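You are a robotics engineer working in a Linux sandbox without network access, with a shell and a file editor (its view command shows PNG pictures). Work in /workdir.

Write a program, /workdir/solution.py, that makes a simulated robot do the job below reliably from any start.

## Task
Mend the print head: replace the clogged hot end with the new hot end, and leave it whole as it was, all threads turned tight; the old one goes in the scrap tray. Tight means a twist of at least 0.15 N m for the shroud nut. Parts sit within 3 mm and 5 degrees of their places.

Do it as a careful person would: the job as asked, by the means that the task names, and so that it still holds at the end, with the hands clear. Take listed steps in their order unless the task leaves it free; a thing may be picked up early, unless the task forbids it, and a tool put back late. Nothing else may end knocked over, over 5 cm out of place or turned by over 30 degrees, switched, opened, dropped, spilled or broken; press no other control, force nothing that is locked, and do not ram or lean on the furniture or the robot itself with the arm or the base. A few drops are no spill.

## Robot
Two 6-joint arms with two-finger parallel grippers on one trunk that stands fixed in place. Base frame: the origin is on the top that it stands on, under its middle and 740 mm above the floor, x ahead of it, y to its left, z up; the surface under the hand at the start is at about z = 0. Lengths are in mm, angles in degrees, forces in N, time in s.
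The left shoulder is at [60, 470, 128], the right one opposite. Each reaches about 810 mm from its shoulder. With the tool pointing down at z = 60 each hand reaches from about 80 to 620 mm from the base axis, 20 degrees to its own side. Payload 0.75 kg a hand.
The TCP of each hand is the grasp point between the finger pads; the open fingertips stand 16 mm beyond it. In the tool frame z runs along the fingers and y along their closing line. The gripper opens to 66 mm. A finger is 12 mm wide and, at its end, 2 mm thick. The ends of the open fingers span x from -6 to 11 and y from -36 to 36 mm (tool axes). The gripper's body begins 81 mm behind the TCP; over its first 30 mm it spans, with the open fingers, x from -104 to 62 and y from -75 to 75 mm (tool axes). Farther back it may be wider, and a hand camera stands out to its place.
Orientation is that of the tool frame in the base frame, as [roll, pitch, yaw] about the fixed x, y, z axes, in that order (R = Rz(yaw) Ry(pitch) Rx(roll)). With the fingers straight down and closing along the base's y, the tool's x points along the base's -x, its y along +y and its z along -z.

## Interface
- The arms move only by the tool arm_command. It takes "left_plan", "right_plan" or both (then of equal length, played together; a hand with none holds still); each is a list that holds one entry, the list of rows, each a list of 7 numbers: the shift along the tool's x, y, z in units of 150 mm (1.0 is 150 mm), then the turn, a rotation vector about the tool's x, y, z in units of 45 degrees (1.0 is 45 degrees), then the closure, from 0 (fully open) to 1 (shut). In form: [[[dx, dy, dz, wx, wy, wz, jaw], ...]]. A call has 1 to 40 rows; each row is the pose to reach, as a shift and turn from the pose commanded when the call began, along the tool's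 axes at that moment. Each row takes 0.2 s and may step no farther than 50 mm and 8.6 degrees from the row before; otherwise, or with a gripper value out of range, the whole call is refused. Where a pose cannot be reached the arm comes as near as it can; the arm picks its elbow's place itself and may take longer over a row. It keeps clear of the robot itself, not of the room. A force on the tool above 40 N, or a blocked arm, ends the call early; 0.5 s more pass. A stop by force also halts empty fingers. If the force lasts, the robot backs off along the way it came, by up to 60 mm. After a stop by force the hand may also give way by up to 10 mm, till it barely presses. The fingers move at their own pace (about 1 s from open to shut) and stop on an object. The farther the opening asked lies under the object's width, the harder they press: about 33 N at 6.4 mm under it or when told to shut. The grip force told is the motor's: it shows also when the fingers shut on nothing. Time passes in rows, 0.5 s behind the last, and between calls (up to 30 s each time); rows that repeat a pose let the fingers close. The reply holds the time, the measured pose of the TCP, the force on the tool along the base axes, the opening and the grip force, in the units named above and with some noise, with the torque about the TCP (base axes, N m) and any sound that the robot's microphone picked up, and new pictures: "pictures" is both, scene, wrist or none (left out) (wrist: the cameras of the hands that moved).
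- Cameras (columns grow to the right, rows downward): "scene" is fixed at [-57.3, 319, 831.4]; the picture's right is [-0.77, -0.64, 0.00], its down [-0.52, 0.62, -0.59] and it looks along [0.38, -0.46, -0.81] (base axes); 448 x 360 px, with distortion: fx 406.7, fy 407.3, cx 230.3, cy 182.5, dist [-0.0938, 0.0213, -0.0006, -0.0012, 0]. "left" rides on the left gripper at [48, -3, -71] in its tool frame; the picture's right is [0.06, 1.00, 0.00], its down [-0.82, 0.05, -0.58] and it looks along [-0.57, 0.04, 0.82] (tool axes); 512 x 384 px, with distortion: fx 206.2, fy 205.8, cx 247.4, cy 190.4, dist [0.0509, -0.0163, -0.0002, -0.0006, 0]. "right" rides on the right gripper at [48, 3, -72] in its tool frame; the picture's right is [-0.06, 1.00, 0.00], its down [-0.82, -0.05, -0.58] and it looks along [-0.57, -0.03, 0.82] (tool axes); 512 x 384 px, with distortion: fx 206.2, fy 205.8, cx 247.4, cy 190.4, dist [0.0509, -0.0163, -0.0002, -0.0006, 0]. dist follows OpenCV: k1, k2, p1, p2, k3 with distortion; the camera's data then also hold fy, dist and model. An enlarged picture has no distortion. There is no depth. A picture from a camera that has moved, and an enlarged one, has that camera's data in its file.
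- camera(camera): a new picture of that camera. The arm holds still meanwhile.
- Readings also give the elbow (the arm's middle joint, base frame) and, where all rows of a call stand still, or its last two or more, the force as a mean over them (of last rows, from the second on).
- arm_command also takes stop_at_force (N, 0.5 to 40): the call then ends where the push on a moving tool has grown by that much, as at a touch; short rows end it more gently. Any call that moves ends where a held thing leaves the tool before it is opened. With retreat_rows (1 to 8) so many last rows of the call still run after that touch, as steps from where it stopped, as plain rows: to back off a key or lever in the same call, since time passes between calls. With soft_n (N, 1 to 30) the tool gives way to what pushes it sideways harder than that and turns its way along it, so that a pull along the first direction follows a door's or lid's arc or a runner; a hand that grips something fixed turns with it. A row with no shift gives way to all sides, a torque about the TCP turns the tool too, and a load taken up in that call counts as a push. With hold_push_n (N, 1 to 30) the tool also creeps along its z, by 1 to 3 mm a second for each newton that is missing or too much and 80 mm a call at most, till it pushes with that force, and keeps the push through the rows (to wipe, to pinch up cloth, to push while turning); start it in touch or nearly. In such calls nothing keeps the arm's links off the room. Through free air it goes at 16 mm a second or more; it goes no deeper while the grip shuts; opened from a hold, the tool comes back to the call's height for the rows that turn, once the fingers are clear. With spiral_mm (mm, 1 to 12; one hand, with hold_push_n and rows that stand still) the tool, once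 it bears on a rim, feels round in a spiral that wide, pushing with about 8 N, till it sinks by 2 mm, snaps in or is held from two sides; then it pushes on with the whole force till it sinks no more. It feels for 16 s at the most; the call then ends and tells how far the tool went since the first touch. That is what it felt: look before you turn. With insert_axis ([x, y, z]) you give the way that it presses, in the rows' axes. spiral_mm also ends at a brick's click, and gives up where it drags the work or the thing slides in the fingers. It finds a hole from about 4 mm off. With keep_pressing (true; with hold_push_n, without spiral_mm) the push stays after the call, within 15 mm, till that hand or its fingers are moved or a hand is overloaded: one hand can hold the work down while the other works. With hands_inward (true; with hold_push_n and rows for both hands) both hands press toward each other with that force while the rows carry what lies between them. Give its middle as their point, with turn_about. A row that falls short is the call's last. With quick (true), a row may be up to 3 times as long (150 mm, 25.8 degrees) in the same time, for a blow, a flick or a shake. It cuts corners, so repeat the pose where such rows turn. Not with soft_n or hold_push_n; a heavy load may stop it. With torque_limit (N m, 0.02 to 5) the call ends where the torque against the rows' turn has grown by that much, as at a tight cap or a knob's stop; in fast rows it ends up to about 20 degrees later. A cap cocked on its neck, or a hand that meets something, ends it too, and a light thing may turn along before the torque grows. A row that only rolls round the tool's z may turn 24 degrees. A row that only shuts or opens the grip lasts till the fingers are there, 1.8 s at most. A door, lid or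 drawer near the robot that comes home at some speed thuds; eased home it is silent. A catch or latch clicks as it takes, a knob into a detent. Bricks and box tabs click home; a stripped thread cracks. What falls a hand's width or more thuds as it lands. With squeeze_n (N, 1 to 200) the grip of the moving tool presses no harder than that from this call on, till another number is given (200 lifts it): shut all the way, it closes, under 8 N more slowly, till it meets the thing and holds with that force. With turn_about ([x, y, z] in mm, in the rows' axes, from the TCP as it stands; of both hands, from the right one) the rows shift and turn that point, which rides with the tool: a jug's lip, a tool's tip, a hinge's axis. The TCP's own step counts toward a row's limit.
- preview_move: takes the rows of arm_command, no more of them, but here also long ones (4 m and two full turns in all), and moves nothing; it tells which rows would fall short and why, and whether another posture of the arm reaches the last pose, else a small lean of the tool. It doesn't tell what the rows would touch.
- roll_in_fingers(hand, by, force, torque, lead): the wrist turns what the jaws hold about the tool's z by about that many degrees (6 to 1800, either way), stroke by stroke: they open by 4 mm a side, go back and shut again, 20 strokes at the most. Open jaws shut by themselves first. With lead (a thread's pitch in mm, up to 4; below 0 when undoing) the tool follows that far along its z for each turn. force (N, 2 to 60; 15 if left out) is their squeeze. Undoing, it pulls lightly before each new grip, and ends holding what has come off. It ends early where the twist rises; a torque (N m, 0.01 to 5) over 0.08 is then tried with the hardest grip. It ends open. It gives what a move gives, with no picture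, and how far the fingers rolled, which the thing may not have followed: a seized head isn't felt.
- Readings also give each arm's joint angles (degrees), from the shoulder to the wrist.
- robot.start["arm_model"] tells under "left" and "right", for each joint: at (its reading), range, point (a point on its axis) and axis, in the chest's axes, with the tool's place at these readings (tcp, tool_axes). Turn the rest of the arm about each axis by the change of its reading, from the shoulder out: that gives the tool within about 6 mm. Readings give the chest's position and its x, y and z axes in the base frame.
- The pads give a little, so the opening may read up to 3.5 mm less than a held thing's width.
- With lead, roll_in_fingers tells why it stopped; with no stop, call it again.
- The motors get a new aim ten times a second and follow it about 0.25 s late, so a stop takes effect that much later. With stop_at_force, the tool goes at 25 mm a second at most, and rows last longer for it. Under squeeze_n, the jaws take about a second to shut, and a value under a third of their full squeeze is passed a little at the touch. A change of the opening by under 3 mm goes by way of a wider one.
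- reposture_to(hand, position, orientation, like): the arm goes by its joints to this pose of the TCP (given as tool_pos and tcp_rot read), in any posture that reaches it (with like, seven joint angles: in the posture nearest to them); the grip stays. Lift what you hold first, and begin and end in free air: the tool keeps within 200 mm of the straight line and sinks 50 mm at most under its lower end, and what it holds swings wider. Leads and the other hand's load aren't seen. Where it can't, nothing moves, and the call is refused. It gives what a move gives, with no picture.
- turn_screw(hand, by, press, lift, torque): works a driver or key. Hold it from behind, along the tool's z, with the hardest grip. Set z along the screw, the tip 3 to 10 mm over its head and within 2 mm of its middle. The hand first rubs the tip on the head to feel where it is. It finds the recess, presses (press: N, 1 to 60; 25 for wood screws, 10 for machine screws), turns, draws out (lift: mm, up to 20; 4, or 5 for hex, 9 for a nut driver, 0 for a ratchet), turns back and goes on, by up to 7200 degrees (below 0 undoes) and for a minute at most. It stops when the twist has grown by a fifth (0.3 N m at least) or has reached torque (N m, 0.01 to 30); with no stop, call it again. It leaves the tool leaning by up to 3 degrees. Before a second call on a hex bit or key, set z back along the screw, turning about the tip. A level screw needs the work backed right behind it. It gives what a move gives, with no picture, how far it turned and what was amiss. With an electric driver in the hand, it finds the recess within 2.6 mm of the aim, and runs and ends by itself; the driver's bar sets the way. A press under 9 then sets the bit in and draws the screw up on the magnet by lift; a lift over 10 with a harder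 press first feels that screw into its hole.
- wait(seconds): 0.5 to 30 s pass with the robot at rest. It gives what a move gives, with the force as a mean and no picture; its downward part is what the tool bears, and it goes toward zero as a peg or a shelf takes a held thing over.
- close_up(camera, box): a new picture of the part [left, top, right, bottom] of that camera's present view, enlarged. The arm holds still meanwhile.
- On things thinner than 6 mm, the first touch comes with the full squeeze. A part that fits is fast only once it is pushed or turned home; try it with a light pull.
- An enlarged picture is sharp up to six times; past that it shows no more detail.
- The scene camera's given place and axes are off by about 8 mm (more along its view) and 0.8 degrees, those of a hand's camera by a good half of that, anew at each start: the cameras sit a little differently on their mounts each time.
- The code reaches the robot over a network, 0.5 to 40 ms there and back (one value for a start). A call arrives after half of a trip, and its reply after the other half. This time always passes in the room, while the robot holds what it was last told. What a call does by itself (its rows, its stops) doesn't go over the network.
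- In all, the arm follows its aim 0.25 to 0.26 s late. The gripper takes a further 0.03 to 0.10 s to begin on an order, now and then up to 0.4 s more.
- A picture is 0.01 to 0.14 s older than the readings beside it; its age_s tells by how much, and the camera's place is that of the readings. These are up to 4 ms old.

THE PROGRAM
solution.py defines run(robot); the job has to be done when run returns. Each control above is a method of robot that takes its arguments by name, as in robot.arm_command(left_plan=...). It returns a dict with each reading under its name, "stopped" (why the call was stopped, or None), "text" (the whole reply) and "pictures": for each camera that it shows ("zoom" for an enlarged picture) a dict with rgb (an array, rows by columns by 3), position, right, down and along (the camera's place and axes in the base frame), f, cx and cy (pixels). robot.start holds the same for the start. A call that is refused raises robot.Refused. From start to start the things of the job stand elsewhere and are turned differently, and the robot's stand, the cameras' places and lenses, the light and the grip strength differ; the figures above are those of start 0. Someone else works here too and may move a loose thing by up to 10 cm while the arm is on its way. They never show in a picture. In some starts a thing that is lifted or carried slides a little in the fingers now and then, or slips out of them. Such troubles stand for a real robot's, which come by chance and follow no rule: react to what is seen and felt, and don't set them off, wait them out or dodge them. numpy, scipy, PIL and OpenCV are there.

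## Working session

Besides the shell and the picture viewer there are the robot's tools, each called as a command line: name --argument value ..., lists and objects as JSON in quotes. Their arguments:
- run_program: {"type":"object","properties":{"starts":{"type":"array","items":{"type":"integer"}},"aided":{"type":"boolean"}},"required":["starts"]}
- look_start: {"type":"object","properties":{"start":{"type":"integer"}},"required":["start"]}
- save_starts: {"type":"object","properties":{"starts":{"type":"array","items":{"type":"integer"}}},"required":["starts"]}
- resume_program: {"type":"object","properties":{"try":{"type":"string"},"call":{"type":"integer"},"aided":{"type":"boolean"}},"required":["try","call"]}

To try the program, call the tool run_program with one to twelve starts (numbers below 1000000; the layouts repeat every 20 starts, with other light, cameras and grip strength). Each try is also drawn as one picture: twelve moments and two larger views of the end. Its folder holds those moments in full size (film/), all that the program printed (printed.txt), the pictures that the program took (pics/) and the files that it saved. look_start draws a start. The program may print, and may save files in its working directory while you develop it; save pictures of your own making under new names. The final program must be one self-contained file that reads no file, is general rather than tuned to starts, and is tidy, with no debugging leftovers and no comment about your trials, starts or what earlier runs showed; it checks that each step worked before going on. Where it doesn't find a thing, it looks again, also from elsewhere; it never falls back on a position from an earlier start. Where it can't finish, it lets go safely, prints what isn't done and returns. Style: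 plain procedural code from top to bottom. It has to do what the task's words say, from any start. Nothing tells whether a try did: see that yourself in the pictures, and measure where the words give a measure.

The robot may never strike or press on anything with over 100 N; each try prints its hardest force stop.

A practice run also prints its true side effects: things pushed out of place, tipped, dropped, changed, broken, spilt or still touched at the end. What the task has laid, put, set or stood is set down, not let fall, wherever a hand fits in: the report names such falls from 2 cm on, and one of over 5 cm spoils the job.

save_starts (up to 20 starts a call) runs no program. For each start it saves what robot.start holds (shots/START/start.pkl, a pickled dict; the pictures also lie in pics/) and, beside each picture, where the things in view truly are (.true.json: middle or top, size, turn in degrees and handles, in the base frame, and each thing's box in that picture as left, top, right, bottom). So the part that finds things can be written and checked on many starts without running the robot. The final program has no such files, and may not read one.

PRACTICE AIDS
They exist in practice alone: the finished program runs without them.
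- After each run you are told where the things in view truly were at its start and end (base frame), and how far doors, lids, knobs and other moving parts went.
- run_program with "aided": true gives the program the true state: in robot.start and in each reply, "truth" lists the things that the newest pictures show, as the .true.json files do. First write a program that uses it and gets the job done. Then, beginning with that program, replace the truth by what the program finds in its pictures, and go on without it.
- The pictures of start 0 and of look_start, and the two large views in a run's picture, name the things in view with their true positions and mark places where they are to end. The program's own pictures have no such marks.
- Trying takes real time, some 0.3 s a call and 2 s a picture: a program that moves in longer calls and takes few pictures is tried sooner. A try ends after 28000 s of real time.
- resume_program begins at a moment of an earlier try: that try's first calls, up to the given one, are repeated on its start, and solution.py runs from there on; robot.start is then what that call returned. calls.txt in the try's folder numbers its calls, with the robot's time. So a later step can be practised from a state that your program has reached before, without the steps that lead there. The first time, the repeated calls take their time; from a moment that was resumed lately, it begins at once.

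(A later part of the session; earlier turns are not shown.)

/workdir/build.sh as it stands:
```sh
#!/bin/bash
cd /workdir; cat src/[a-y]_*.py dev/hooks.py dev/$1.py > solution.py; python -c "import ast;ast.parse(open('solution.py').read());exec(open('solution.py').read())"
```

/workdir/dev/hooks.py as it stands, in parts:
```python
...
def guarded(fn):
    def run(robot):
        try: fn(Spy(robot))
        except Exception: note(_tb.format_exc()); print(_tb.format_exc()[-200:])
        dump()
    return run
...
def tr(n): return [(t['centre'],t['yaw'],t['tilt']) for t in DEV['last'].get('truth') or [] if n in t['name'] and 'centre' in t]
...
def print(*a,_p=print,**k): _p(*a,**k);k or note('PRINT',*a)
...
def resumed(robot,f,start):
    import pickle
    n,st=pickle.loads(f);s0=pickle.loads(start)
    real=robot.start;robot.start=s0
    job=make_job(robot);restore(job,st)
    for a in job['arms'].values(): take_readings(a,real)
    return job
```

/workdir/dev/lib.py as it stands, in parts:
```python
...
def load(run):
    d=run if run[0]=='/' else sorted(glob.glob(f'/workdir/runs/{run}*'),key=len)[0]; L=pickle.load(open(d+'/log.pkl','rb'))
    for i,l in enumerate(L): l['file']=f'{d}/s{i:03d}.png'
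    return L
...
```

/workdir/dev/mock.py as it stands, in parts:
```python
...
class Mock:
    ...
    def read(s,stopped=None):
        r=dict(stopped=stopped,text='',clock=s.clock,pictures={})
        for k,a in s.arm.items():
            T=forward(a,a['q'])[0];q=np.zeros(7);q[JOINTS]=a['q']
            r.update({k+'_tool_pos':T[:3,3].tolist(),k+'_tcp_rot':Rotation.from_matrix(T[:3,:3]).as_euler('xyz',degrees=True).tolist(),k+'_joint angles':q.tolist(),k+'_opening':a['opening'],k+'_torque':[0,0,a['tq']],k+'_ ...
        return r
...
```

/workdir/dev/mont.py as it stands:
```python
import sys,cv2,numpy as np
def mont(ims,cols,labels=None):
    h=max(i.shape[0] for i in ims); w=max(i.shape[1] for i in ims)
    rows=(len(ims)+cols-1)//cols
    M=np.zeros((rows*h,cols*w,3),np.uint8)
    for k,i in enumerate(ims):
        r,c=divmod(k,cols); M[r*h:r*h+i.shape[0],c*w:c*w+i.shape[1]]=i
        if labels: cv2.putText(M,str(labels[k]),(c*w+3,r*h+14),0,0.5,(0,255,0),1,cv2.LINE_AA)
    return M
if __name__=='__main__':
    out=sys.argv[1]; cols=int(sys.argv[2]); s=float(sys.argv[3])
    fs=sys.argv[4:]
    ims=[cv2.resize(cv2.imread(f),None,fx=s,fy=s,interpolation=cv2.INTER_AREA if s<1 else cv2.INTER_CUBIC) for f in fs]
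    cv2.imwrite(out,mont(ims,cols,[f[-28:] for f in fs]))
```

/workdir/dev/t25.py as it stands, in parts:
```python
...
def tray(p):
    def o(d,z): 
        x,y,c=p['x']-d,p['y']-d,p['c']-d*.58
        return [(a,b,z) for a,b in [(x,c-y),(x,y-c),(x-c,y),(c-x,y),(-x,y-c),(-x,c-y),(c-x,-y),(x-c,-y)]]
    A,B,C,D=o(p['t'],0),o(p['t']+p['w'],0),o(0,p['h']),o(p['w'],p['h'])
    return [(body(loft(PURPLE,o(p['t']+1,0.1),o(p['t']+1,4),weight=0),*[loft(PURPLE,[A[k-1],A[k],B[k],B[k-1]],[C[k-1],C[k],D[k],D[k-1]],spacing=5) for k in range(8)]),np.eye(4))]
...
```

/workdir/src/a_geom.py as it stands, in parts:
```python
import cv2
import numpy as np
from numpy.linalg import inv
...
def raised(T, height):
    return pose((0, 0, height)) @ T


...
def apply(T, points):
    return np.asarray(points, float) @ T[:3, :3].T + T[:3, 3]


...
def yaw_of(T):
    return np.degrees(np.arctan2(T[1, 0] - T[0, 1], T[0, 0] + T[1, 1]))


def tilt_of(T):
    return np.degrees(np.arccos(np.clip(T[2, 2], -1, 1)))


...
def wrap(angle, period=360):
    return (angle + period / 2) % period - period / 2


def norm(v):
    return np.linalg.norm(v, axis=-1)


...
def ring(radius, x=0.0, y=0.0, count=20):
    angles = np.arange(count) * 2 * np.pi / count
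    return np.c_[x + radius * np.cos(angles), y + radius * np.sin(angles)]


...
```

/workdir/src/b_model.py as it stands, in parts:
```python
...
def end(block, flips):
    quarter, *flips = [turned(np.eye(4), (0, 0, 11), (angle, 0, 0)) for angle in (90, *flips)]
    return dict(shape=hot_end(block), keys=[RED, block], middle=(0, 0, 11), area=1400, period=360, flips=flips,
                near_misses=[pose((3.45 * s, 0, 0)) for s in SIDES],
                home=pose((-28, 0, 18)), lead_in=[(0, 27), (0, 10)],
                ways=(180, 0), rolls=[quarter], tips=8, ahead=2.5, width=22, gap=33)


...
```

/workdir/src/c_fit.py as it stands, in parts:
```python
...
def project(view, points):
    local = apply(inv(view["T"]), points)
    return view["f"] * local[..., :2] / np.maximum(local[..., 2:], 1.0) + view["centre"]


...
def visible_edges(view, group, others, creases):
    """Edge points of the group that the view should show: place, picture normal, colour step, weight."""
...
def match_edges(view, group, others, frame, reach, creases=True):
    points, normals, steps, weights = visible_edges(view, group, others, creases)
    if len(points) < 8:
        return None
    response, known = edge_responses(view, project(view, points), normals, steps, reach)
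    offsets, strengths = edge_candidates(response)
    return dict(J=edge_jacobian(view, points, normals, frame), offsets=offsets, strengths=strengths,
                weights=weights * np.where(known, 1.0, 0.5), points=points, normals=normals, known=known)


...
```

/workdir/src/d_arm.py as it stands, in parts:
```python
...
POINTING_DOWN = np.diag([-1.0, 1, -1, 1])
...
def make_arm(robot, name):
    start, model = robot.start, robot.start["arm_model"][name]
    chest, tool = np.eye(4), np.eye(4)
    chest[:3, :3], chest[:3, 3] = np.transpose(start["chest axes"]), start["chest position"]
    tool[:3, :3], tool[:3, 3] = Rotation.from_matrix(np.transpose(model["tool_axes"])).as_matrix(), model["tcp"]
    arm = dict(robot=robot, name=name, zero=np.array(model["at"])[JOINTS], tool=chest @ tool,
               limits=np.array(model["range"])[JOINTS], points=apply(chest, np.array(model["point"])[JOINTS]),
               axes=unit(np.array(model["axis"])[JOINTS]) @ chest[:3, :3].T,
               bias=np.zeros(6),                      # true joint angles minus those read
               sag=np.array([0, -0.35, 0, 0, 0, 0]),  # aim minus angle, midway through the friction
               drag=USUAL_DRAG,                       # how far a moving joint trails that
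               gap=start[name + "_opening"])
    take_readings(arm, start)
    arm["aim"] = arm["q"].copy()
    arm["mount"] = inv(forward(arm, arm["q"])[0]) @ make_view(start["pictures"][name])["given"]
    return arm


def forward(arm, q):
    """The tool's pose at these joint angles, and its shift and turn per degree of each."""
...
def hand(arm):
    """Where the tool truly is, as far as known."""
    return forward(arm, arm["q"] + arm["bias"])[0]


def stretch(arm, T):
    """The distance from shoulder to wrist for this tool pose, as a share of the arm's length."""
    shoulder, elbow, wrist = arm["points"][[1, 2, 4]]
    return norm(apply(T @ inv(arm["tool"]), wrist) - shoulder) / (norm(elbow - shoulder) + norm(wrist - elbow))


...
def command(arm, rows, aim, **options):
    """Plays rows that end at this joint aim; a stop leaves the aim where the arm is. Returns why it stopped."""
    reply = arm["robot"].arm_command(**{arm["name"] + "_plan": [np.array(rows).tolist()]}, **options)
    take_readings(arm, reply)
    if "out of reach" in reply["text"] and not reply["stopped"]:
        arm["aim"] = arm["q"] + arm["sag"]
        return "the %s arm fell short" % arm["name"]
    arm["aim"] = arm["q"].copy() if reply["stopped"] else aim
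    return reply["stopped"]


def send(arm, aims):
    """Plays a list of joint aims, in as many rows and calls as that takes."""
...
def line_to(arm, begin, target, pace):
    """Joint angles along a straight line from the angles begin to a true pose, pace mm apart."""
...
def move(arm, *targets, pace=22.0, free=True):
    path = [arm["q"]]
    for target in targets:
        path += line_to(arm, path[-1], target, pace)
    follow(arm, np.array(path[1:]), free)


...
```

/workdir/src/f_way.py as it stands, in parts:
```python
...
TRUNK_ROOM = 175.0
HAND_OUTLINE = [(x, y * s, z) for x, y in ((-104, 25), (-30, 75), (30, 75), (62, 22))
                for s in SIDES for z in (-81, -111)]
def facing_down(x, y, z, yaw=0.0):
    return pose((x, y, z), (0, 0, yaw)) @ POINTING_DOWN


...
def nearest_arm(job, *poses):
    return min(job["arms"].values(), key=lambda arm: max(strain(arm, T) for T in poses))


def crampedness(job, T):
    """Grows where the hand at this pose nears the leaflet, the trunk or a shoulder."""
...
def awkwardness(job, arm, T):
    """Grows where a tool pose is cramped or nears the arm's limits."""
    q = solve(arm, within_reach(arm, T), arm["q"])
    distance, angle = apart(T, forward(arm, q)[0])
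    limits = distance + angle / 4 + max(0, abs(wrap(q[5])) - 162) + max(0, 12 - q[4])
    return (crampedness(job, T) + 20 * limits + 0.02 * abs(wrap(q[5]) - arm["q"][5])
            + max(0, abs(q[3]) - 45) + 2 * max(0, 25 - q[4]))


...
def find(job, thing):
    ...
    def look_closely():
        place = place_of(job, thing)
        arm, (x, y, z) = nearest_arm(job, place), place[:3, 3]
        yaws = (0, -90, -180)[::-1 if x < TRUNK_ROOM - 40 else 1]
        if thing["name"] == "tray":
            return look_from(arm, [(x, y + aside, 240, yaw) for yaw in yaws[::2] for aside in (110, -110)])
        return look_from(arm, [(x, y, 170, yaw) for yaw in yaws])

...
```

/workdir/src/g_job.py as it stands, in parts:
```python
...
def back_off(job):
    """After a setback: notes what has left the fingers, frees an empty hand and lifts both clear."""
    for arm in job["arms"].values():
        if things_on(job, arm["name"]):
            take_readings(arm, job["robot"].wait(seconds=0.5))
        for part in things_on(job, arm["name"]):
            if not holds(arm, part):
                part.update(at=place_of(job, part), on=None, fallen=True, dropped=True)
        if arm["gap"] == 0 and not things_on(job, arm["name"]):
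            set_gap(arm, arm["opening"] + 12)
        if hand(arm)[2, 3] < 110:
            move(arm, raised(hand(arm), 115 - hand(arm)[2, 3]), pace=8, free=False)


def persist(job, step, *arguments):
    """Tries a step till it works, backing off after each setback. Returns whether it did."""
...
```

```bash
cd /workdir; sed -n 40,90p runs/030_start0/notes.txt | cut -c1-260; cat dev/x15.py; cat dev/hooks.py; cat dev/x6.py
```

```text
[30 80s] move r [ 249.6 -116.1  240.2] [-0.2 -0.4  0. ] err [-0.3 -2.1  0.2] 
[30 80s] settle err [-0.2 -2.1  0.2] [-0.2 -0.4  0. ]
[32 80s] measure #18 tray(None) o0.97 0.93 o0.99 -> [-0.6 -1.5 -2.5] [-0.1 -0.7  0.2]
[33 82s] move r [ 248.4 -147.8  265.7] [-0.1 -0.5  0. ] err [-1.2 -1.7  0.5] 
[34 82s] measure #19 tray(table) 0.97 o1.00 -> [ 0.3 -0.2 -0. ] [ 0.  -0.4 -0.1]
[34 82s] find tray table [ 249.1 -222.6   -2.5] [-0.   0.  62.3]
[35 85s] move r [ 208.4 -369.7  201.4] [ 0.7 -0.4 -0.1] err [-1.6  0.3  1.4] 
[36 87s] move l [208.6 370.7 201.2] [-0.5 -0.5  0.1] err [-1.4  0.7  1.2] 
[36 87s] settle err [-1.2  0.5  1.2] [-0.5 -0.5  0.1]
[38 87s] measure #21 new hot end(None) o0.82 0.91 o0.86 -> [-1.2  1.5 -1.7] [ 2.1  0.5 -2.7]
[39 93s] move r [317.4 -35.4 173.1] [-0.1 -0.2  0.1] err [-0.6 -2.6  3.1] 
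[39 93s] settle err [-0.5 -2.6  3.1] [-0.1 -0.2  0.1]
[41 93s] measure #23 new hot end(None) o0.76 0.82 o0.79 -> [-0.5 -0.2 -1.3] [0.9 0.5 0.4]
[42 96s] move r [317.1 -65.2 197.1] [-0.6  0.1  0. ] err [-0.3  0.2 -1. ] 
[43 96s] measure #24 new hot end(table) 0.85 o0.79 -> [-0.3  0.2  0.4] [ 0.5  0.4 -0. ]
[43 96s] find new hot end table [399.3 -32.2  -1.3] [ -0.    0.  -92.3]
[43 96s] STEP True
[43 96s] CHECKPOINT flip 
[44 101s] move r [399.2 -30.2  73.2] [-0.1  0.2 87.4] err [-0.2 -0.5 -1.4] 
[44 101s] settle err [-0.2 -0.5 -1.4] [-0.1  0.1 -0.2]
[45 101s] measure #25 new hot end(table) 0.94 0.85 o0.89 -> [ 0.1 -0.5  0. ] [-0.2  0.4 -0.1]
[46 103s] move r [398.  -30.9  42.2] [-0.1  0.7 87.7] err [-0.9 -1.1 -4.4] 
[47 103s] measure #26 new hot end(table) 0.92 0.84 o0.90 -> [ 0.2 -0.1  0.3] [-0.2  0.2  0. ]
[48 105s] move r [398.8 -29.8  41. ] [-0.1  0.2 87.4] err [ 0.1  0.1 -5.9] 
[49 105s] measure #27 new hot end(table) 0.93 0.82 o0.92 -> [-0.2  0.1 -0.2] [-0.2  0.2  0. ]
[50 107s] move r [399.6 -29.   46.3] [-0.1  0.  87.7] err [ 0.7  0.7 -0.4] 
[51 107s] measure #28 new hot end(table) 0.93 0.85 o0.90 -> [0.  0.1 0.1] [-0.1  0.3 -0. ]
[52 109s] move r [399.  -30.   23.1] [-0.1  0.1 87.7] err [ 0.  -0.3  0.2] 
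[52 109s] settle err [ 0.  -0.3  0.2] [-0.1 -0.   0.1]
[54 112s] move r [398.8 -30.5  31.6] [-0.3  0.6 87.7] err [-0.1 -0.5 -3.5] F[1.5, 1.8, -1.5] T[0.07, -0.08, 0.0] op 21.0 ff 33.1
[54 112s] pick_up === right new hot end on right [ 2.1 -0.  24.2] [180.    0.1   0.2]
[55 121s] move r [194.3 -65.6  53.7] [  25.6  -65.2 -124. ] err [ 2.6 -1.6  0.8] 
[55 121s] settle err [ 2.6 -1.7  0.9] [-0.3 -0.5 -0.2]
[56 121s] measure #29 new hot end(right) 0.93 o0.89 -> [ 0.1 -0.2  0.1] [-0.3  0.1  0.2]
[57 124s] move r [192.9 -65.4  32.8] [  25.4  -64.8 -124.1] err [ 1.2 -1.3 -2.9] F[-0.2, 2.8, -1.8] T[-0.13, -0.01, -0.09] op 21.0 ff 32.8
[58 126s] move r [192.4 -65.2  21.5] [  25.5  -64.5 -124.3] err [ 0.7 -1.1 -1.2] F[0.8, -0.5, -1.0] T[0.05, 0.07, 0.0] op 21.0 ff 32.8
[60 129s] SOUND ut of reach, approached as far as the arm can: row 9 (row 9: the arm would meet the robot's body; short by 5.0 mm and 1.0 degrees)
[60 129s] !! move the right arm fell short
[60 129s] !! set_down the right arm fell short
[60 129s] PRINT Setback: the right arm fell short.
[61 130s] SOUND ut of reach, approached as far as the arm can: row 1 (row 1: the arm would meet the robot's body; short by 7.0 mm and 1.0 degrees)
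[61 130s] !! move the right arm fell short
[61 130s] PRINT Setback: the right arm fell short.
[62 130s] SOUND ut of reach, approached as far as the arm can: row 1 (row 1: the arm would meet the robot's body; short by 7.0 mm and 1.0 degrees)
[62 130s] !! move the right arm fell short
[62 130s] PRINT Setback: the right arm fell short.
[63 131s] SOUND ut of reach, approached as far as the arm can: row 1 (row 1: the arm would meet the robot's body; short by 7.0 mm and 1.0 degrees)
[63 131s] !! move the right arm fell short
[63 131s] PRINT Setback: the right arm fell short.
[64 132s] SOUND ut of reach, approached as far as the arm can: row 1 (row 1: the arm would meet the robot's body; short by 7.0 mm and 1.0 degrees)
[64 132s] !! move the right arm fell short
# only the new hot end: rolled by a quarter on purpose several times, then righted by the program
def run(robot):
    job=make_job(robot);p=job['things']['new hot end'];persist(job,survey);p['fallen']=True;Q=p['rolls'][0];_r=righted
    def flip(job):
        if not p['on']: find(job,p)
        arm=nearest_arm(job,place_of(job,p))
        if p['on'] not in job['arms']: pick_up(job,arm,p,[])
        arm=job['arms'][p['on']]
        globals()['righted']=lambda q,g,pts:(_r(q,Q@g,pts)[0]@Q,0)
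        try: set_down(job,arm,p,free_spot(job,arm,p,[arm]))
        finally: globals()['righted']=_r
    for k in range(4):
        persist(job,flip);print('flipped',p['on'],tilt_of(p['at']).round(),tr('new'))
        persist(job,bring,p,'table');print('righted',p['on'],tilt_of(p['at']).round(),tr('new'))
run=guarded(run)

# ======================= development hooks (not part of the final program)
import pickle as _pk, time as _time, traceback as _tb, sys as _sys
np.set_printoptions(precision=2,suppress=True,linewidth=220)
DEV=dict(log=[],last={},f=None,n=0,arms={})
def note(*a):
    if DEV['f'] is None: DEV['f']=open('notes.txt','w')
    print('[%d %.0fs]'%(DEV['n'],DEV['last'].get('clock',0)),*a,file=DEV['f'],flush=True)
def p6(T): return '%s %s'%(T[:3,3].round(1),turn_of(T).round(1))
def h6(arm): return p6(hand(arm)@POINTING_DOWN)
class Spy:
    def __init__(s,r): s.r=r; s.start=r.start; s.Refused=r.Refused; DEV['last']=dict(r.start); DEV['log']=[]; DEV['n']=0; DEV['f']=None
    def __getattr__(s,n):
        def f(**k):
            r=getattr(s.r,n)(**k); DEV['n']+=1
            DEV['last'].update({a:b for a,b in r.items() if a not in('pictures','text')})
            for c,p in (r.get('pictures') or {}).items():
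                DEV['log'].append(dict(cam=k.get('camera',c),box=k.get('box'),call=DEV['n'],tag=_sys._getframe(2).f_code.co_name,pic={a:b for a,b in p.items() if a!='rgb'},truth=r.get('truth'),state={a:b for a,b in DEV['last'].items() if a not in('pictures','text','arm_model','truth')}))
                cv2.imwrite('s%03d.png'%(len(DEV['log'])-1),p['rgb'][:,:,::-1])
            if r.get('stopped'): note('STOP',n,r['stopped'][:110])
            for l in r['text'].split('\n'):
                if 'sound' in l or 'hear' in l or 'out of reach' in l: note('SOUND',l[-130:])
            return r
        return f
def dump(): _pk.dump(DEV['log'],open('log.pkl','wb'))
def ft(arm): return 'F%s T%s op %s ff %s'%tuple(DEV['last'][arm['name']+k] for k in('_wrist_force','_torque','_opening','_finger_force'))
def guarded(fn):
    def run(robot):
        try: fn(Spy(robot))
        except Exception: note(_tb.format_exc()); print(_tb.format_exc()[-200:])
        dump()
    return run
def checkpoint(tag,state):
    def strip(x):
        if isinstance(x,dict): return {k:strip(v) for k,v in x.items() if k not in('robot','shape','rgb')}
        if isinstance(x,list): return [strip(v) for v in x]
        return x
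    note('CHECKPOINT',tag);_pk.dump((DEV['n'],strip(state)),open('ck_%s.pkl'%tag.replace(' ','_'),'wb'))
def tr(n): return [(t['centre'],t['yaw'],t['tilt']) for t in DEV['last'].get('truth') or [] if n in t['name'] and 'centre' in t]
def _wrap(name,show):
    f=globals()[name]
    def g(*a,**k):
        try: r=f(*a,**k)
        except Setback as e:
            note('!!',name,e); raise
        try: note(name,show(r,*a,**k))
        except Exception as e: note(name,'?',repr(e))
        return r
    globals()[name]=g
_fit=fit
def fit(view,group,*a,**k):
    r=_fit(view,group,*a,**k);DEV.setdefault('shares',[]).append(round(float(r[1]),2));return r
_lp=likely_poses
def likely_poses(*a,**k):
    r=_lp(*a,**k);DEV.setdefault('shares',[]).append('o%.2f'%r[0][0]);return r
def _sh(): return ' '.join(map(str,DEV.pop('shares',[])))
def _me(r,job,view,thing,guess,slack):
    r=r[0]
    DEV['log'][-1].setdefault('meas',[]).append(dict(name=thing['name'],guess=guess,slack=slack,seen=r))
    d=None if r is None else inv(guess@pose(thing['middle']))@r@pose(thing['middle'])
    return '#%d %s(%s) %s -> %s'%(len(DEV['log'])-1,thing['name'],thing['on'],_sh(),'NONE' if r is None else p6(d))
def _state(job): return dict(things={n:{k:t[k] for k in t if k not in THINGS[n]} for n,t in job['things'].items()},arms={n:{k:v for k,v in a.items() if k!='robot'} for n,a in job['arms'].items()},rest={k:v for k,v in job.items() if k not in('robot','things','arms')})
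def restore(job,st):
    for n in st['things']: job['things'][n].update(st['things'][n])
    for n in st['arms']: job['arms'][n].update(st['arms'][n])
    job.update(st['rest'])
_look=look
def look(job,camera,*a,**k):
    v=_look(job,camera,*a,**k);DEV['log'][-1].update(tag=_sys._getframe(1).f_code.co_name,T=v['T'],job=_pk.loads(_pk.dumps(_state(job))));return v
def ck(job,tag):
    note('CHECKPOINT',tag);_pk.dump((DEV['n'],_state(job)),open('ck_%03d.pkl'%DEV['n'],'wb'));dump()
_persist=persist
def persist(job,step,*a):
    ck(job,step.__name__+' '+' '.join(x if isinstance(x,str) else x['name'] for x in a));r=_persist(job,step,*a);note('STEP',r);return r
def print(*a,_p=print,**k): _p(*a,**k);k or note('PRINT',*a)
_wrap('measure',_me)
_wrap('calibrate_camera',lambda r,job,arm:'%s %s %s'%(r,_sh(),p6(arm['mount'])))
_wrap('find',lambda r,job,t:'%s %s %s'%(t['name'],t['on'],p6(t['at'])))
_wrap('calibrate_arms',lambda r,job:'%s bias %s %s'%(p6(job['things']['head']['at']),*[a['bias'] for a in job['arms'].values()]))
_wrap('wiggle',lambda r,arm,T:'z %.1f err %s %s'%(hand(arm)[2,3],(hand(arm)[:3,3]-T[:3,3]).round(1),ft(arm)))
_wrap('lower',lambda r,job,arm,p,seat:'%s %.1f'%(p['name'],r))
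_wrap('move',lambda r,arm,*T,**k:'%s %s err %s %s'%(arm['name'][0],h6(arm),(hand(arm)[:3,3]-T[-1][:3,3]).round(1),ft(arm) if k.get('free') is False else ''))
_wrap('settle',lambda r,arm,T,point=(0,0,16),**k:'err %s %s'%((apply(hand(arm),point)-apply(T,point)).round(1),turn_of(hand(arm)@inv(T)).round(1)))
_wrap('roll',lambda r,arm,angle,*a,**k:'%.0f q6 %.1f %s %s'%(angle,arm['q'][5],h6(arm),ft(arm)))
for _n in('pick_up','set_down','mount','tighten'): _wrap(_n,lambda r,job,arm,p,*a:'=== %s %s on %s %s'%(arm['name'],p['name'],p['on'],p6(p['at'] if p['on']!='head' else inv(p['home'])@p['at'])))
def resumed(robot,f,start):
    import pickle
    n,st=pickle.loads(f);s0=pickle.loads(start)
    real=robot.start;robot.start=s0
    job=make_job(robot);restore(job,st)
    for a in job['arms'].values(): take_readings(a,real)
    return job
run=guarded(run)
```

```bash
cd /workdir/dev; cat lib.py | head -40; cat > t40.py <<'EOF'
import pickle,glob,numpy as np
exec(''.join(open(f).read() for f in sorted(glob.glob('../src/[a-y]_*.py'))))
np.set_printoptions(precision=1,suppress=True,linewidth=200)
cks=sorted(glob.glob('../runs/030_start0/ck_*.pkl'))
print(cks[:5])
n,st=pickle.load(open(cks[2],'rb'))
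a=st['arms']['right']
print(n,a['q'])
T=forward(a,a['q'])[0]
print(T)
print('outline',apply(T,HAND_OUTLINE))
w=apply(T@inv(a['tool']),a['points'][4]);print('wrist',w, apply(inv(T),w))
print('cam',apply(T,(48,3,-72)))
outline = apply(T, HAND_OUTLINE + [(x, y, -220) for x, y in ring(40, count=4)])[:, :2]
hull = cv2.convexHull(outline.astype(np.float32));print(-cv2.pointPolygonTest(hull,(0,0),True))
EOF
python t40.py
```

```text
import glob,pickle,sys,os
sys.path.insert(0,'/workdir/dev')
from mont import mont
for _f in sorted(glob.glob('/workdir/src/[a-y]_*.py')): exec(compile(open(_f).read(),_f,'exec'))
np.set_printoptions(precision=2,suppress=True,linewidth=220)
def load(run):
    d=run if run[0]=='/' else sorted(glob.glob(f'/workdir/runs/{run}*'),key=len)[0]; L=pickle.load(open(d+'/log.pkl','rb'))
    for i,l in enumerate(L): l['file']=f'{d}/s{i:03d}.png'
    return L
def getview(l):
    p=dict(l['pic']); p['rgb']=cv2.imread(l['file'])[:,:,::-1]
    if 'dist' in p:
        K=np.array([[p['f'],0,p['cx']],[0,p['fy'],p['cy']],[0,0,1]]);K2=K.copy();K2[1,1]=p['f']
        p['rgb']=cv2.undistort(np.ascontiguousarray(p['rgb']),K,np.array(p['dist']),None,K2)
    return make_view(p)
def rpose(r,h):
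    T=np.eye(4); T[:3,:3]=Rotation.from_euler('xyz',r[h+'_tcp_rot'],degrees=True).as_matrix(); T[:3,3]=r[h+'_tool_pos']; return T
def overlay(view,group,others=[],s=2,rot=True,gain=1):
    im=cv2.resize(np.clip(255*(view['rgb'][:,:,::-1]/255)**(1/gain),0,255).astype(np.uint8),None,fx=s,fy=s,interpolation=cv2.INTER_CUBIC)
    m=match_edges(view,group,others,np.eye(4),5) if group else None
    if m is not None:
        g,mer=nearest_peaks(m,np.zeros(len(m['J'])),1.2)
        for p,k in zip(project(view,m['points']),mer):
            q=((p+.5)*s-.5)
            if s>=2: cv2.circle(im,tuple(np.round(q*16).astype(int)),14,(0,255,0) if k>.3 else (255,0,255),-1,cv2.LINE_AA,4)
            else: im[int(round(q[1])),int(round(q[0]))]=(0,255,0) if k>.3 else (255,0,255)
    return cv2.rotate(im,cv2.ROTATE_180) if rot else im
def bundle(items,P,free,reaches=(12,8,6,4,4,4),sig=3.0,verbose=True):
    """items: dicts(view, build(P)->group in object frame, T object pose, others, slack). Refines P[free] and each T."""
    P=dict(P);P0=dict(P);n=len(free)
    for it in items: it.setdefault('T0',it['T'].copy())
    for reach in reaches:
        Ms=[];cache={}
        for it in items:
            b=it['build']
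            if b not in cache:
                g=b(P);base=np.vstack([apply(T,s['samples'][:,0]) for s,T in g]);D=[]
                for k in free:
                    g2=b({**P,k:P[k]+1e-4});D.append((np.vstack([apply(T,s['samples'][:,0]) for s,T in g2])-base)/1e-4)
                from scipy.spatial import cKDTree
['../runs/030_start0/ck_000.pkl', '../runs/030_start0/ck_043.pkl', '../runs/030_start0/ck_079.pkl', '../runs/030_start0/ck_099.pkl', '../runs/030_start0/ck_119.pkl']
79 [  89.4   51.3   64.5  -35.8  105.5 -128.9]
[[  0.7   0.4   0.6 177.2]
 [  0.7  -0.4  -0.6 -45.9]
 [  0.    0.8  -0.6  21.4]
 [  0.    0.    0.    1. ]]
outline [[ 64.9 -79.6  86.7]
 [ 48.2 -62.  104.3]
 [ 45.8 -57.2  46.2]
 [ 29.1 -39.6  63.9]
 [138.6 -52.1 128.9]
 [122.  -34.4 146.6]
 [ 81.4  15.    7.6]
 [ 64.7  32.7  25.2]
 [182.9 -11.6 130.4]
 [166.2   6.  148. ]
 [125.7  55.5   9.1]
 [109.   73.1  26.7]
 [186.3  33.7  88.3]
 [169.6  51.3 105.9]
 [169.5  53.3  52.7]
 [152.8  71.   70.3]]
wrist [ 66.   71.5 138.8] [  -0.1    0.  -199.8]
cam [173.7  27.4  67.3]
27.54982654624507
```

```bash
cd /workdir; cat dev/sub.py; python - <<'EOF'
import re
def sub(f,a,b):
    s=open(f).read(); assert s.count(a)==1,(f,a,s.count(a)); open(f,'w').write(s.replace(a,b))
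sub('src/d_arm.py','''               gap=start[name + "_opening"])''','''               gap=start[name + "_opening"], hemmed_in=False)''')
sub('src/d_arm.py','''def stretch(arm, T):
    """The distance from shoulder to wrist for this tool pose, as a share of the arm's length."""
    shoulder, elbow, wrist = arm["points"][[1, 2, 4]]
    return norm(apply(T @ inv(arm["tool"]), wrist) - shoulder) / (norm(elbow - shoulder) + norm(wrist - elbow))
''','''def wrist_at(arm, T):
    return apply(T @ inv(arm["tool"]), arm["points"][4])


def stretch(arm, T):
    """The distance from shoulder to wrist for this tool pose, as a share of the arm's length."""
    shoulder, elbow, wrist = arm["points"][[1, 2, 4]]
    return norm(wrist_at(arm, T) - shoulder) / (norm(elbow - shoulder) + norm(wrist - elbow))
''')
sub('src/d_arm.py','''    if "out of reach" in reply["text"] and not reply["stopped"]:
''','''    arm["hemmed_in"] = "out of reach" in reply["text"] and not reply["stopped"]
    if arm["hemmed_in"]:
''')
sub('src/f_way.py','''    return (crampedness(job, T) + 20 * limits + 0.02 * abs(wrap(q[5]) - arm["q"][5])
            + max(0, abs(q[3]) - 45) + 2 * max(0, 25 - q[4]))
''','''    from_trunk = norm(np.linspace(arm["points"][1], wrist_at(arm, T), 30)[:, :2]).min()
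    return (crampedness(job, T) + 20 * limits + 0.02 * abs(wrap(q[5]) - arm["q"][5])
            + max(0, abs(q[3]) - 45) + 2 * max(0, 25 - q[4]) + 10 * max(0, 100 - from_trunk))
''')
sub('src/g_job.py','''        if hand(arm)[2, 3] < 110:
            move(arm, raised(hand(arm), 115 - hand(arm)[2, 3]), pace=8, free=False)
''','''        x, y, z = hand(arm)[:3, 3]
        if arm["hemmed_in"]:
            upright = facing_down(max(x, TRUNK_ROOM), y, max(z + 20, 115), yaw_of(hand(arm) @ POINTING_DOWN))
            send(arm, [q + arm["sag"] for q in line_to(arm, arm["q"], upright, 12)])
        elif z < 110:
            move(arm, raised(hand(arm), 115 - z), pace=8, free=False)
''')
EOF
cat dev/x14.py dev/withck.sh; head -70 runs/030_start0/calls.txt | tail -14
```

```text
def sub(f,a,b):
    f=f if '/' in f else '/workdir/src/'+f
    s=open(f).read();assert a in s,(f,a);open(f,'w').write(s.replace(a,b))
def redef(f,name,text):
    """replace the top-level function name by text"""
    import re
    f=f if '/' in f else '/workdir/src/'+f
    s=open(f).read();m=re.search(r'^def %s\(.*?(?=^\S(?<!\))|\Z)'%name,s[:],re.S|re.M)
    a=m.start();m2=re.search(r'\n\n\n(?=\S)',s[a:]);b=a+m2.start()+1 if m2 else len(s)
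    open(f,'w').write(s[:a]+text.strip('\n')+'\n'+s[b:] if text.strip() else s[:a-2]+s[b:])
def run(robot):
    job=resumed(robot,CK,START);job['things']['shroud']['on']=None
    print(persist(job,bring,job['things']['shroud'],'head'))
run=guarded(run)
#!/bin/bash
# withck.sh xN RUN CALL START
cd /workdir; ./build.sh $1; python - $2 $3 $4 <<'P'
import sys,pickle,numpy as np,zlib,base64
run,call,start=sys.argv[1:]
s=pickle.load(open(f'shots/{start}/start.pkl','rb'));s.pop('truth',None)
for p in s['pictures'].values(): p['rgb']=np.zeros_like(p['rgb'])
z=lambda b:'__import__("zlib").decompress(__import__("base64").b64decode(%r))'%base64.b64encode(zlib.compress(b))
open('solution.py','a').write('\nCK=%s\nSTART=%s\n'%(z(open(f'runs/{run}/ck_{int(call):03d}.pkl','rb').read()),z(pickle.dumps(s))))
P
57 123.7 s arm_command
58 125.5 s arm_command
59 126.4 s arm_command
60 128.7 s arm_command
61 129.5 s arm_command
62 130.2 s arm_command
63 131.0 s arm_command
64 131.7 s arm_command
65 132.5 s arm_command
66 133.2 s arm_command
67 134.0 s arm_command
68 134.7 s arm_command
69 135.5 s arm_command
70 136.2 s arm_command
```

```bash
cd /workdir; cat > dev/x16.py <<'EOF'
def run(robot):
    job=resumed(robot,CK,START);p=job['things']['new hot end']
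    print(persist(job,bring,p,'table'),p['on'],tilt_of(p['at']).round(),tr('new'))
run=guarded(run)
EOF
dev/withck.sh x16 030_start0 79 0; ls shots | head -3
```

```text
0
1
10
```

resume_program --try "030_start0" --call 79 --aided true

```text
start 0: the program ran to its end; ended at 404 s after 114 calls; force stops 0; side effects: none; picture: runs/031_start0/film.png
truly, at the start (base frame, mm): new hot end middle [399.0, -24.0, 11.0], turned 178.0 degrees; neck clamp middle [307.0, 60.0, 43.0], turned -90.0 degrees; cooling fan middle [279.0, 60.0, 46.0], turned -90.0 degrees; fan shroud middle [282.0, 60.0, 46.0], turned -90.0 degrees; shroud nut middle [307.0, 89.0, 62.0], turned -90.0 degrees; shroud nut middle [307.0, 31.0, 62.0], turned -90.0 degrees; clogged hot end middle [275.0, 60.0, 29.0], turned -90.0 degrees; scrap top [252.0, -220.0, 4.0], turned -117.0 degrees; scrap tray middle [252.0, -220.0, 12.0], turned -117.0 degrees; leaflet middle [566.0, 5.0, 133.0], turned -94.0 degrees
truly, at the end (base frame, mm): new hot end middle [198.0, 197.0, 11.0], turned -129.0 degrees; neck clamp middle [307.0, 60.0, 43.0], turned -90.0 degrees; cooling fan middle [279.0, 60.0, 46.0], turned -90.0 degrees; fan shroud middle [282.0, 60.0, 46.0], turned -90.0 degrees; shroud nut middle [307.0, 89.0, 62.0], turned -90.0 degrees; shroud nut middle [307.0, 31.0, 62.0], turned -90.0 degrees; clogged hot end middle [275.0, 60.0, 29.0], turned -90.0 degrees; scrap top [252.0, -220.0, 4.0], turned -117.0 degrees; scrap tray middle [252.0, -220.0, 12.0], turned -117.0 degrees; leaflet middle [566.0, 5.0, 133.0], turned -94.0 degrees
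Setback: the right arm fell short.
Setback: the new hot end lies elsewhere now.
True table 0.0 [([198.0, 197.0, 11.0], -129.0, 0)]
```

```bash
cd /workdir; awk 'length>120{print FILENAME":"FNR": "length": "$0}' src/*.py; cat src/[a-y]_*.py > /tmp/s.py; python -m pyflakes /tmp/s.py 2>&1 | head; python - <<'EOF'
import re,ast,collections
s=open('/tmp/s.py').read()
t=ast.parse(s)
names=collections.Counter(n.id for n in ast.walk(t) if isinstance(n,ast.Name) and isinstance(n.ctx,ast.Load))
for n in t.body:
    if isinstance(n,ast.FunctionDef) and not names[n.name]: print('unused fn',n.name)
    if isinstance(n,ast.Assign):
        for x in ast.walk(n.targets[0]):
            if isinstance(x,ast.Name) and not names[x.id]: print('unused const',x.id)
# unused args / locals
for f in ast.walk(t):
    if isinstance(f,ast.FunctionDef):
        loads={n.id for n in ast.walk(f) if isinstance(n,ast.Name) and isinstance(n.ctx,ast.Load)}
        st={n.id for n in ast.walk(f) if isinstance(n,ast.Name) and isinstance(n.ctx,ast.Store)}|{a.arg for a in f.args.args}
        u=st-loads-{'_'}
        if u: print(f.name,u)
keys={k.arg for n in ast.walk(t) if isinstance(n,ast.Call) and (getattr(n.func,'id','')=='dict' or getattr(n.func,'attr','')=='update') for k in n.keywords}
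for k in keys:
    if k and '"%s"'%k not in s: print('unused key',k)
EOF
```

```text
src/d_arm.py:124: 121:     """Runs through joint angles, aiming ahead by the friction, and relaxes at the end. Free moves teach the friction."""
src/d_arm.py:169: 122:     """Brings a point of the tool onto its place, unless something is in the way; the wrist makes the last corrections."""
src/e_see.py:31: 121:     return [other for other in job["things"].values() if other is not thing and other["on"] not in (None, thing["name"])]
python3.13: No module named pyflakes
unused fn run
look_closely {'z'}
unused key known
```

```bash
cd /workdir; python - <<'EOF'
import sys;sys.path.insert(0,'dev')
from sub import sub
sub('d_arm.py','"""Runs through joint angles, aiming ahead by the friction, and relaxes at the end. Free moves teach the friction."""','"""Runs through joint angles, aiming ahead by the friction, and relaxes at the end. Free moves teach it."""')
sub('d_arm.py','"""Brings a point of the tool onto its place, unless something is in the way; the wrist makes the last corrections."""','"""Brings a point of the tool onto its place, unless something is in the way; the wrist does the fine work."""')
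sub('e_see.py','''    return [other for other in job["things"].values() if other is not thing and other["on"] not in (None, thing["name"])]''','''    return [other for other in job["things"].values()
            if other is not thing and other["on"] not in (None, thing["name"])]''')
sub('f_way.py','arm, (x, y, z) = nearest_arm(job, place), place[:3, 3]','arm, (x, y) = nearest_arm(job, place), place[:2, 3]')
sub('c_fit.py','''                weights=weights * np.where(known, 1.0, 0.5), points=points, normals=normals, known=known)''','''                weights=weights * np.where(known, 1.0, 0.5), normals=normals)''')
sub('a_geom.py','import cv2\n','''"""Mends the print head: swaps its clogged hot end for the new one and puts the old one in the scrap tray.

Things are found by their paint and measured by fitting the edges of their shapes to enlarged pictures.
The print head's fixture is the reference for where the hands truly are. The steps are listed in run, at the end.
"""
import cv2
''')
s=open('dev/lib.py').read().replace("zip(project(view,m['points']),mer)","zip(project(view,visible_edges(view,group,others,True)[0]),mer)");open('dev/lib.py','w').write(s)
EOF
grep -n '"given"\|"points"\|"paints"' src/*.py | cut -c1-140; ./build.sh x6; cp -r src old/src_032
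```

```text
src/c_fit.py:47:    paints = np.concatenate([shape["paints"] for shape, _ in group])
src/d_arm.py:30:    arm["mount"] = inv(forward(arm, arm["q"])[0]) @ make_view(start["pictures"][name])["given"]
src/d_arm.py:37:    for axis, point, angle in zip(arm["axes"], arm["points"], q - arm["zero"]):
src/d_arm.py:73:    return apply(T @ inv(arm["tool"]), arm["points"][4])
src/d_arm.py:78:    shoulder, elbow, wrist = arm["points"][[1, 2, 4]]
src/d_arm.py:84:    axis = unit(np.cross(T[:3, 3] - arm["points"][1], [0, 0, 1]))
src/f_way.py:20:    return np.sign(arm["points"][0, 1])
src/f_way.py:53:    posts = [((0, 0), 30)] + [(arm["points"][0, :2], 80) for arm in job["arms"].values()]
src/f_way.py:68:    from_trunk = norm(np.linspace(arm["points"][1], wrist_at(arm, T), 30)[:, :2]).min()
```

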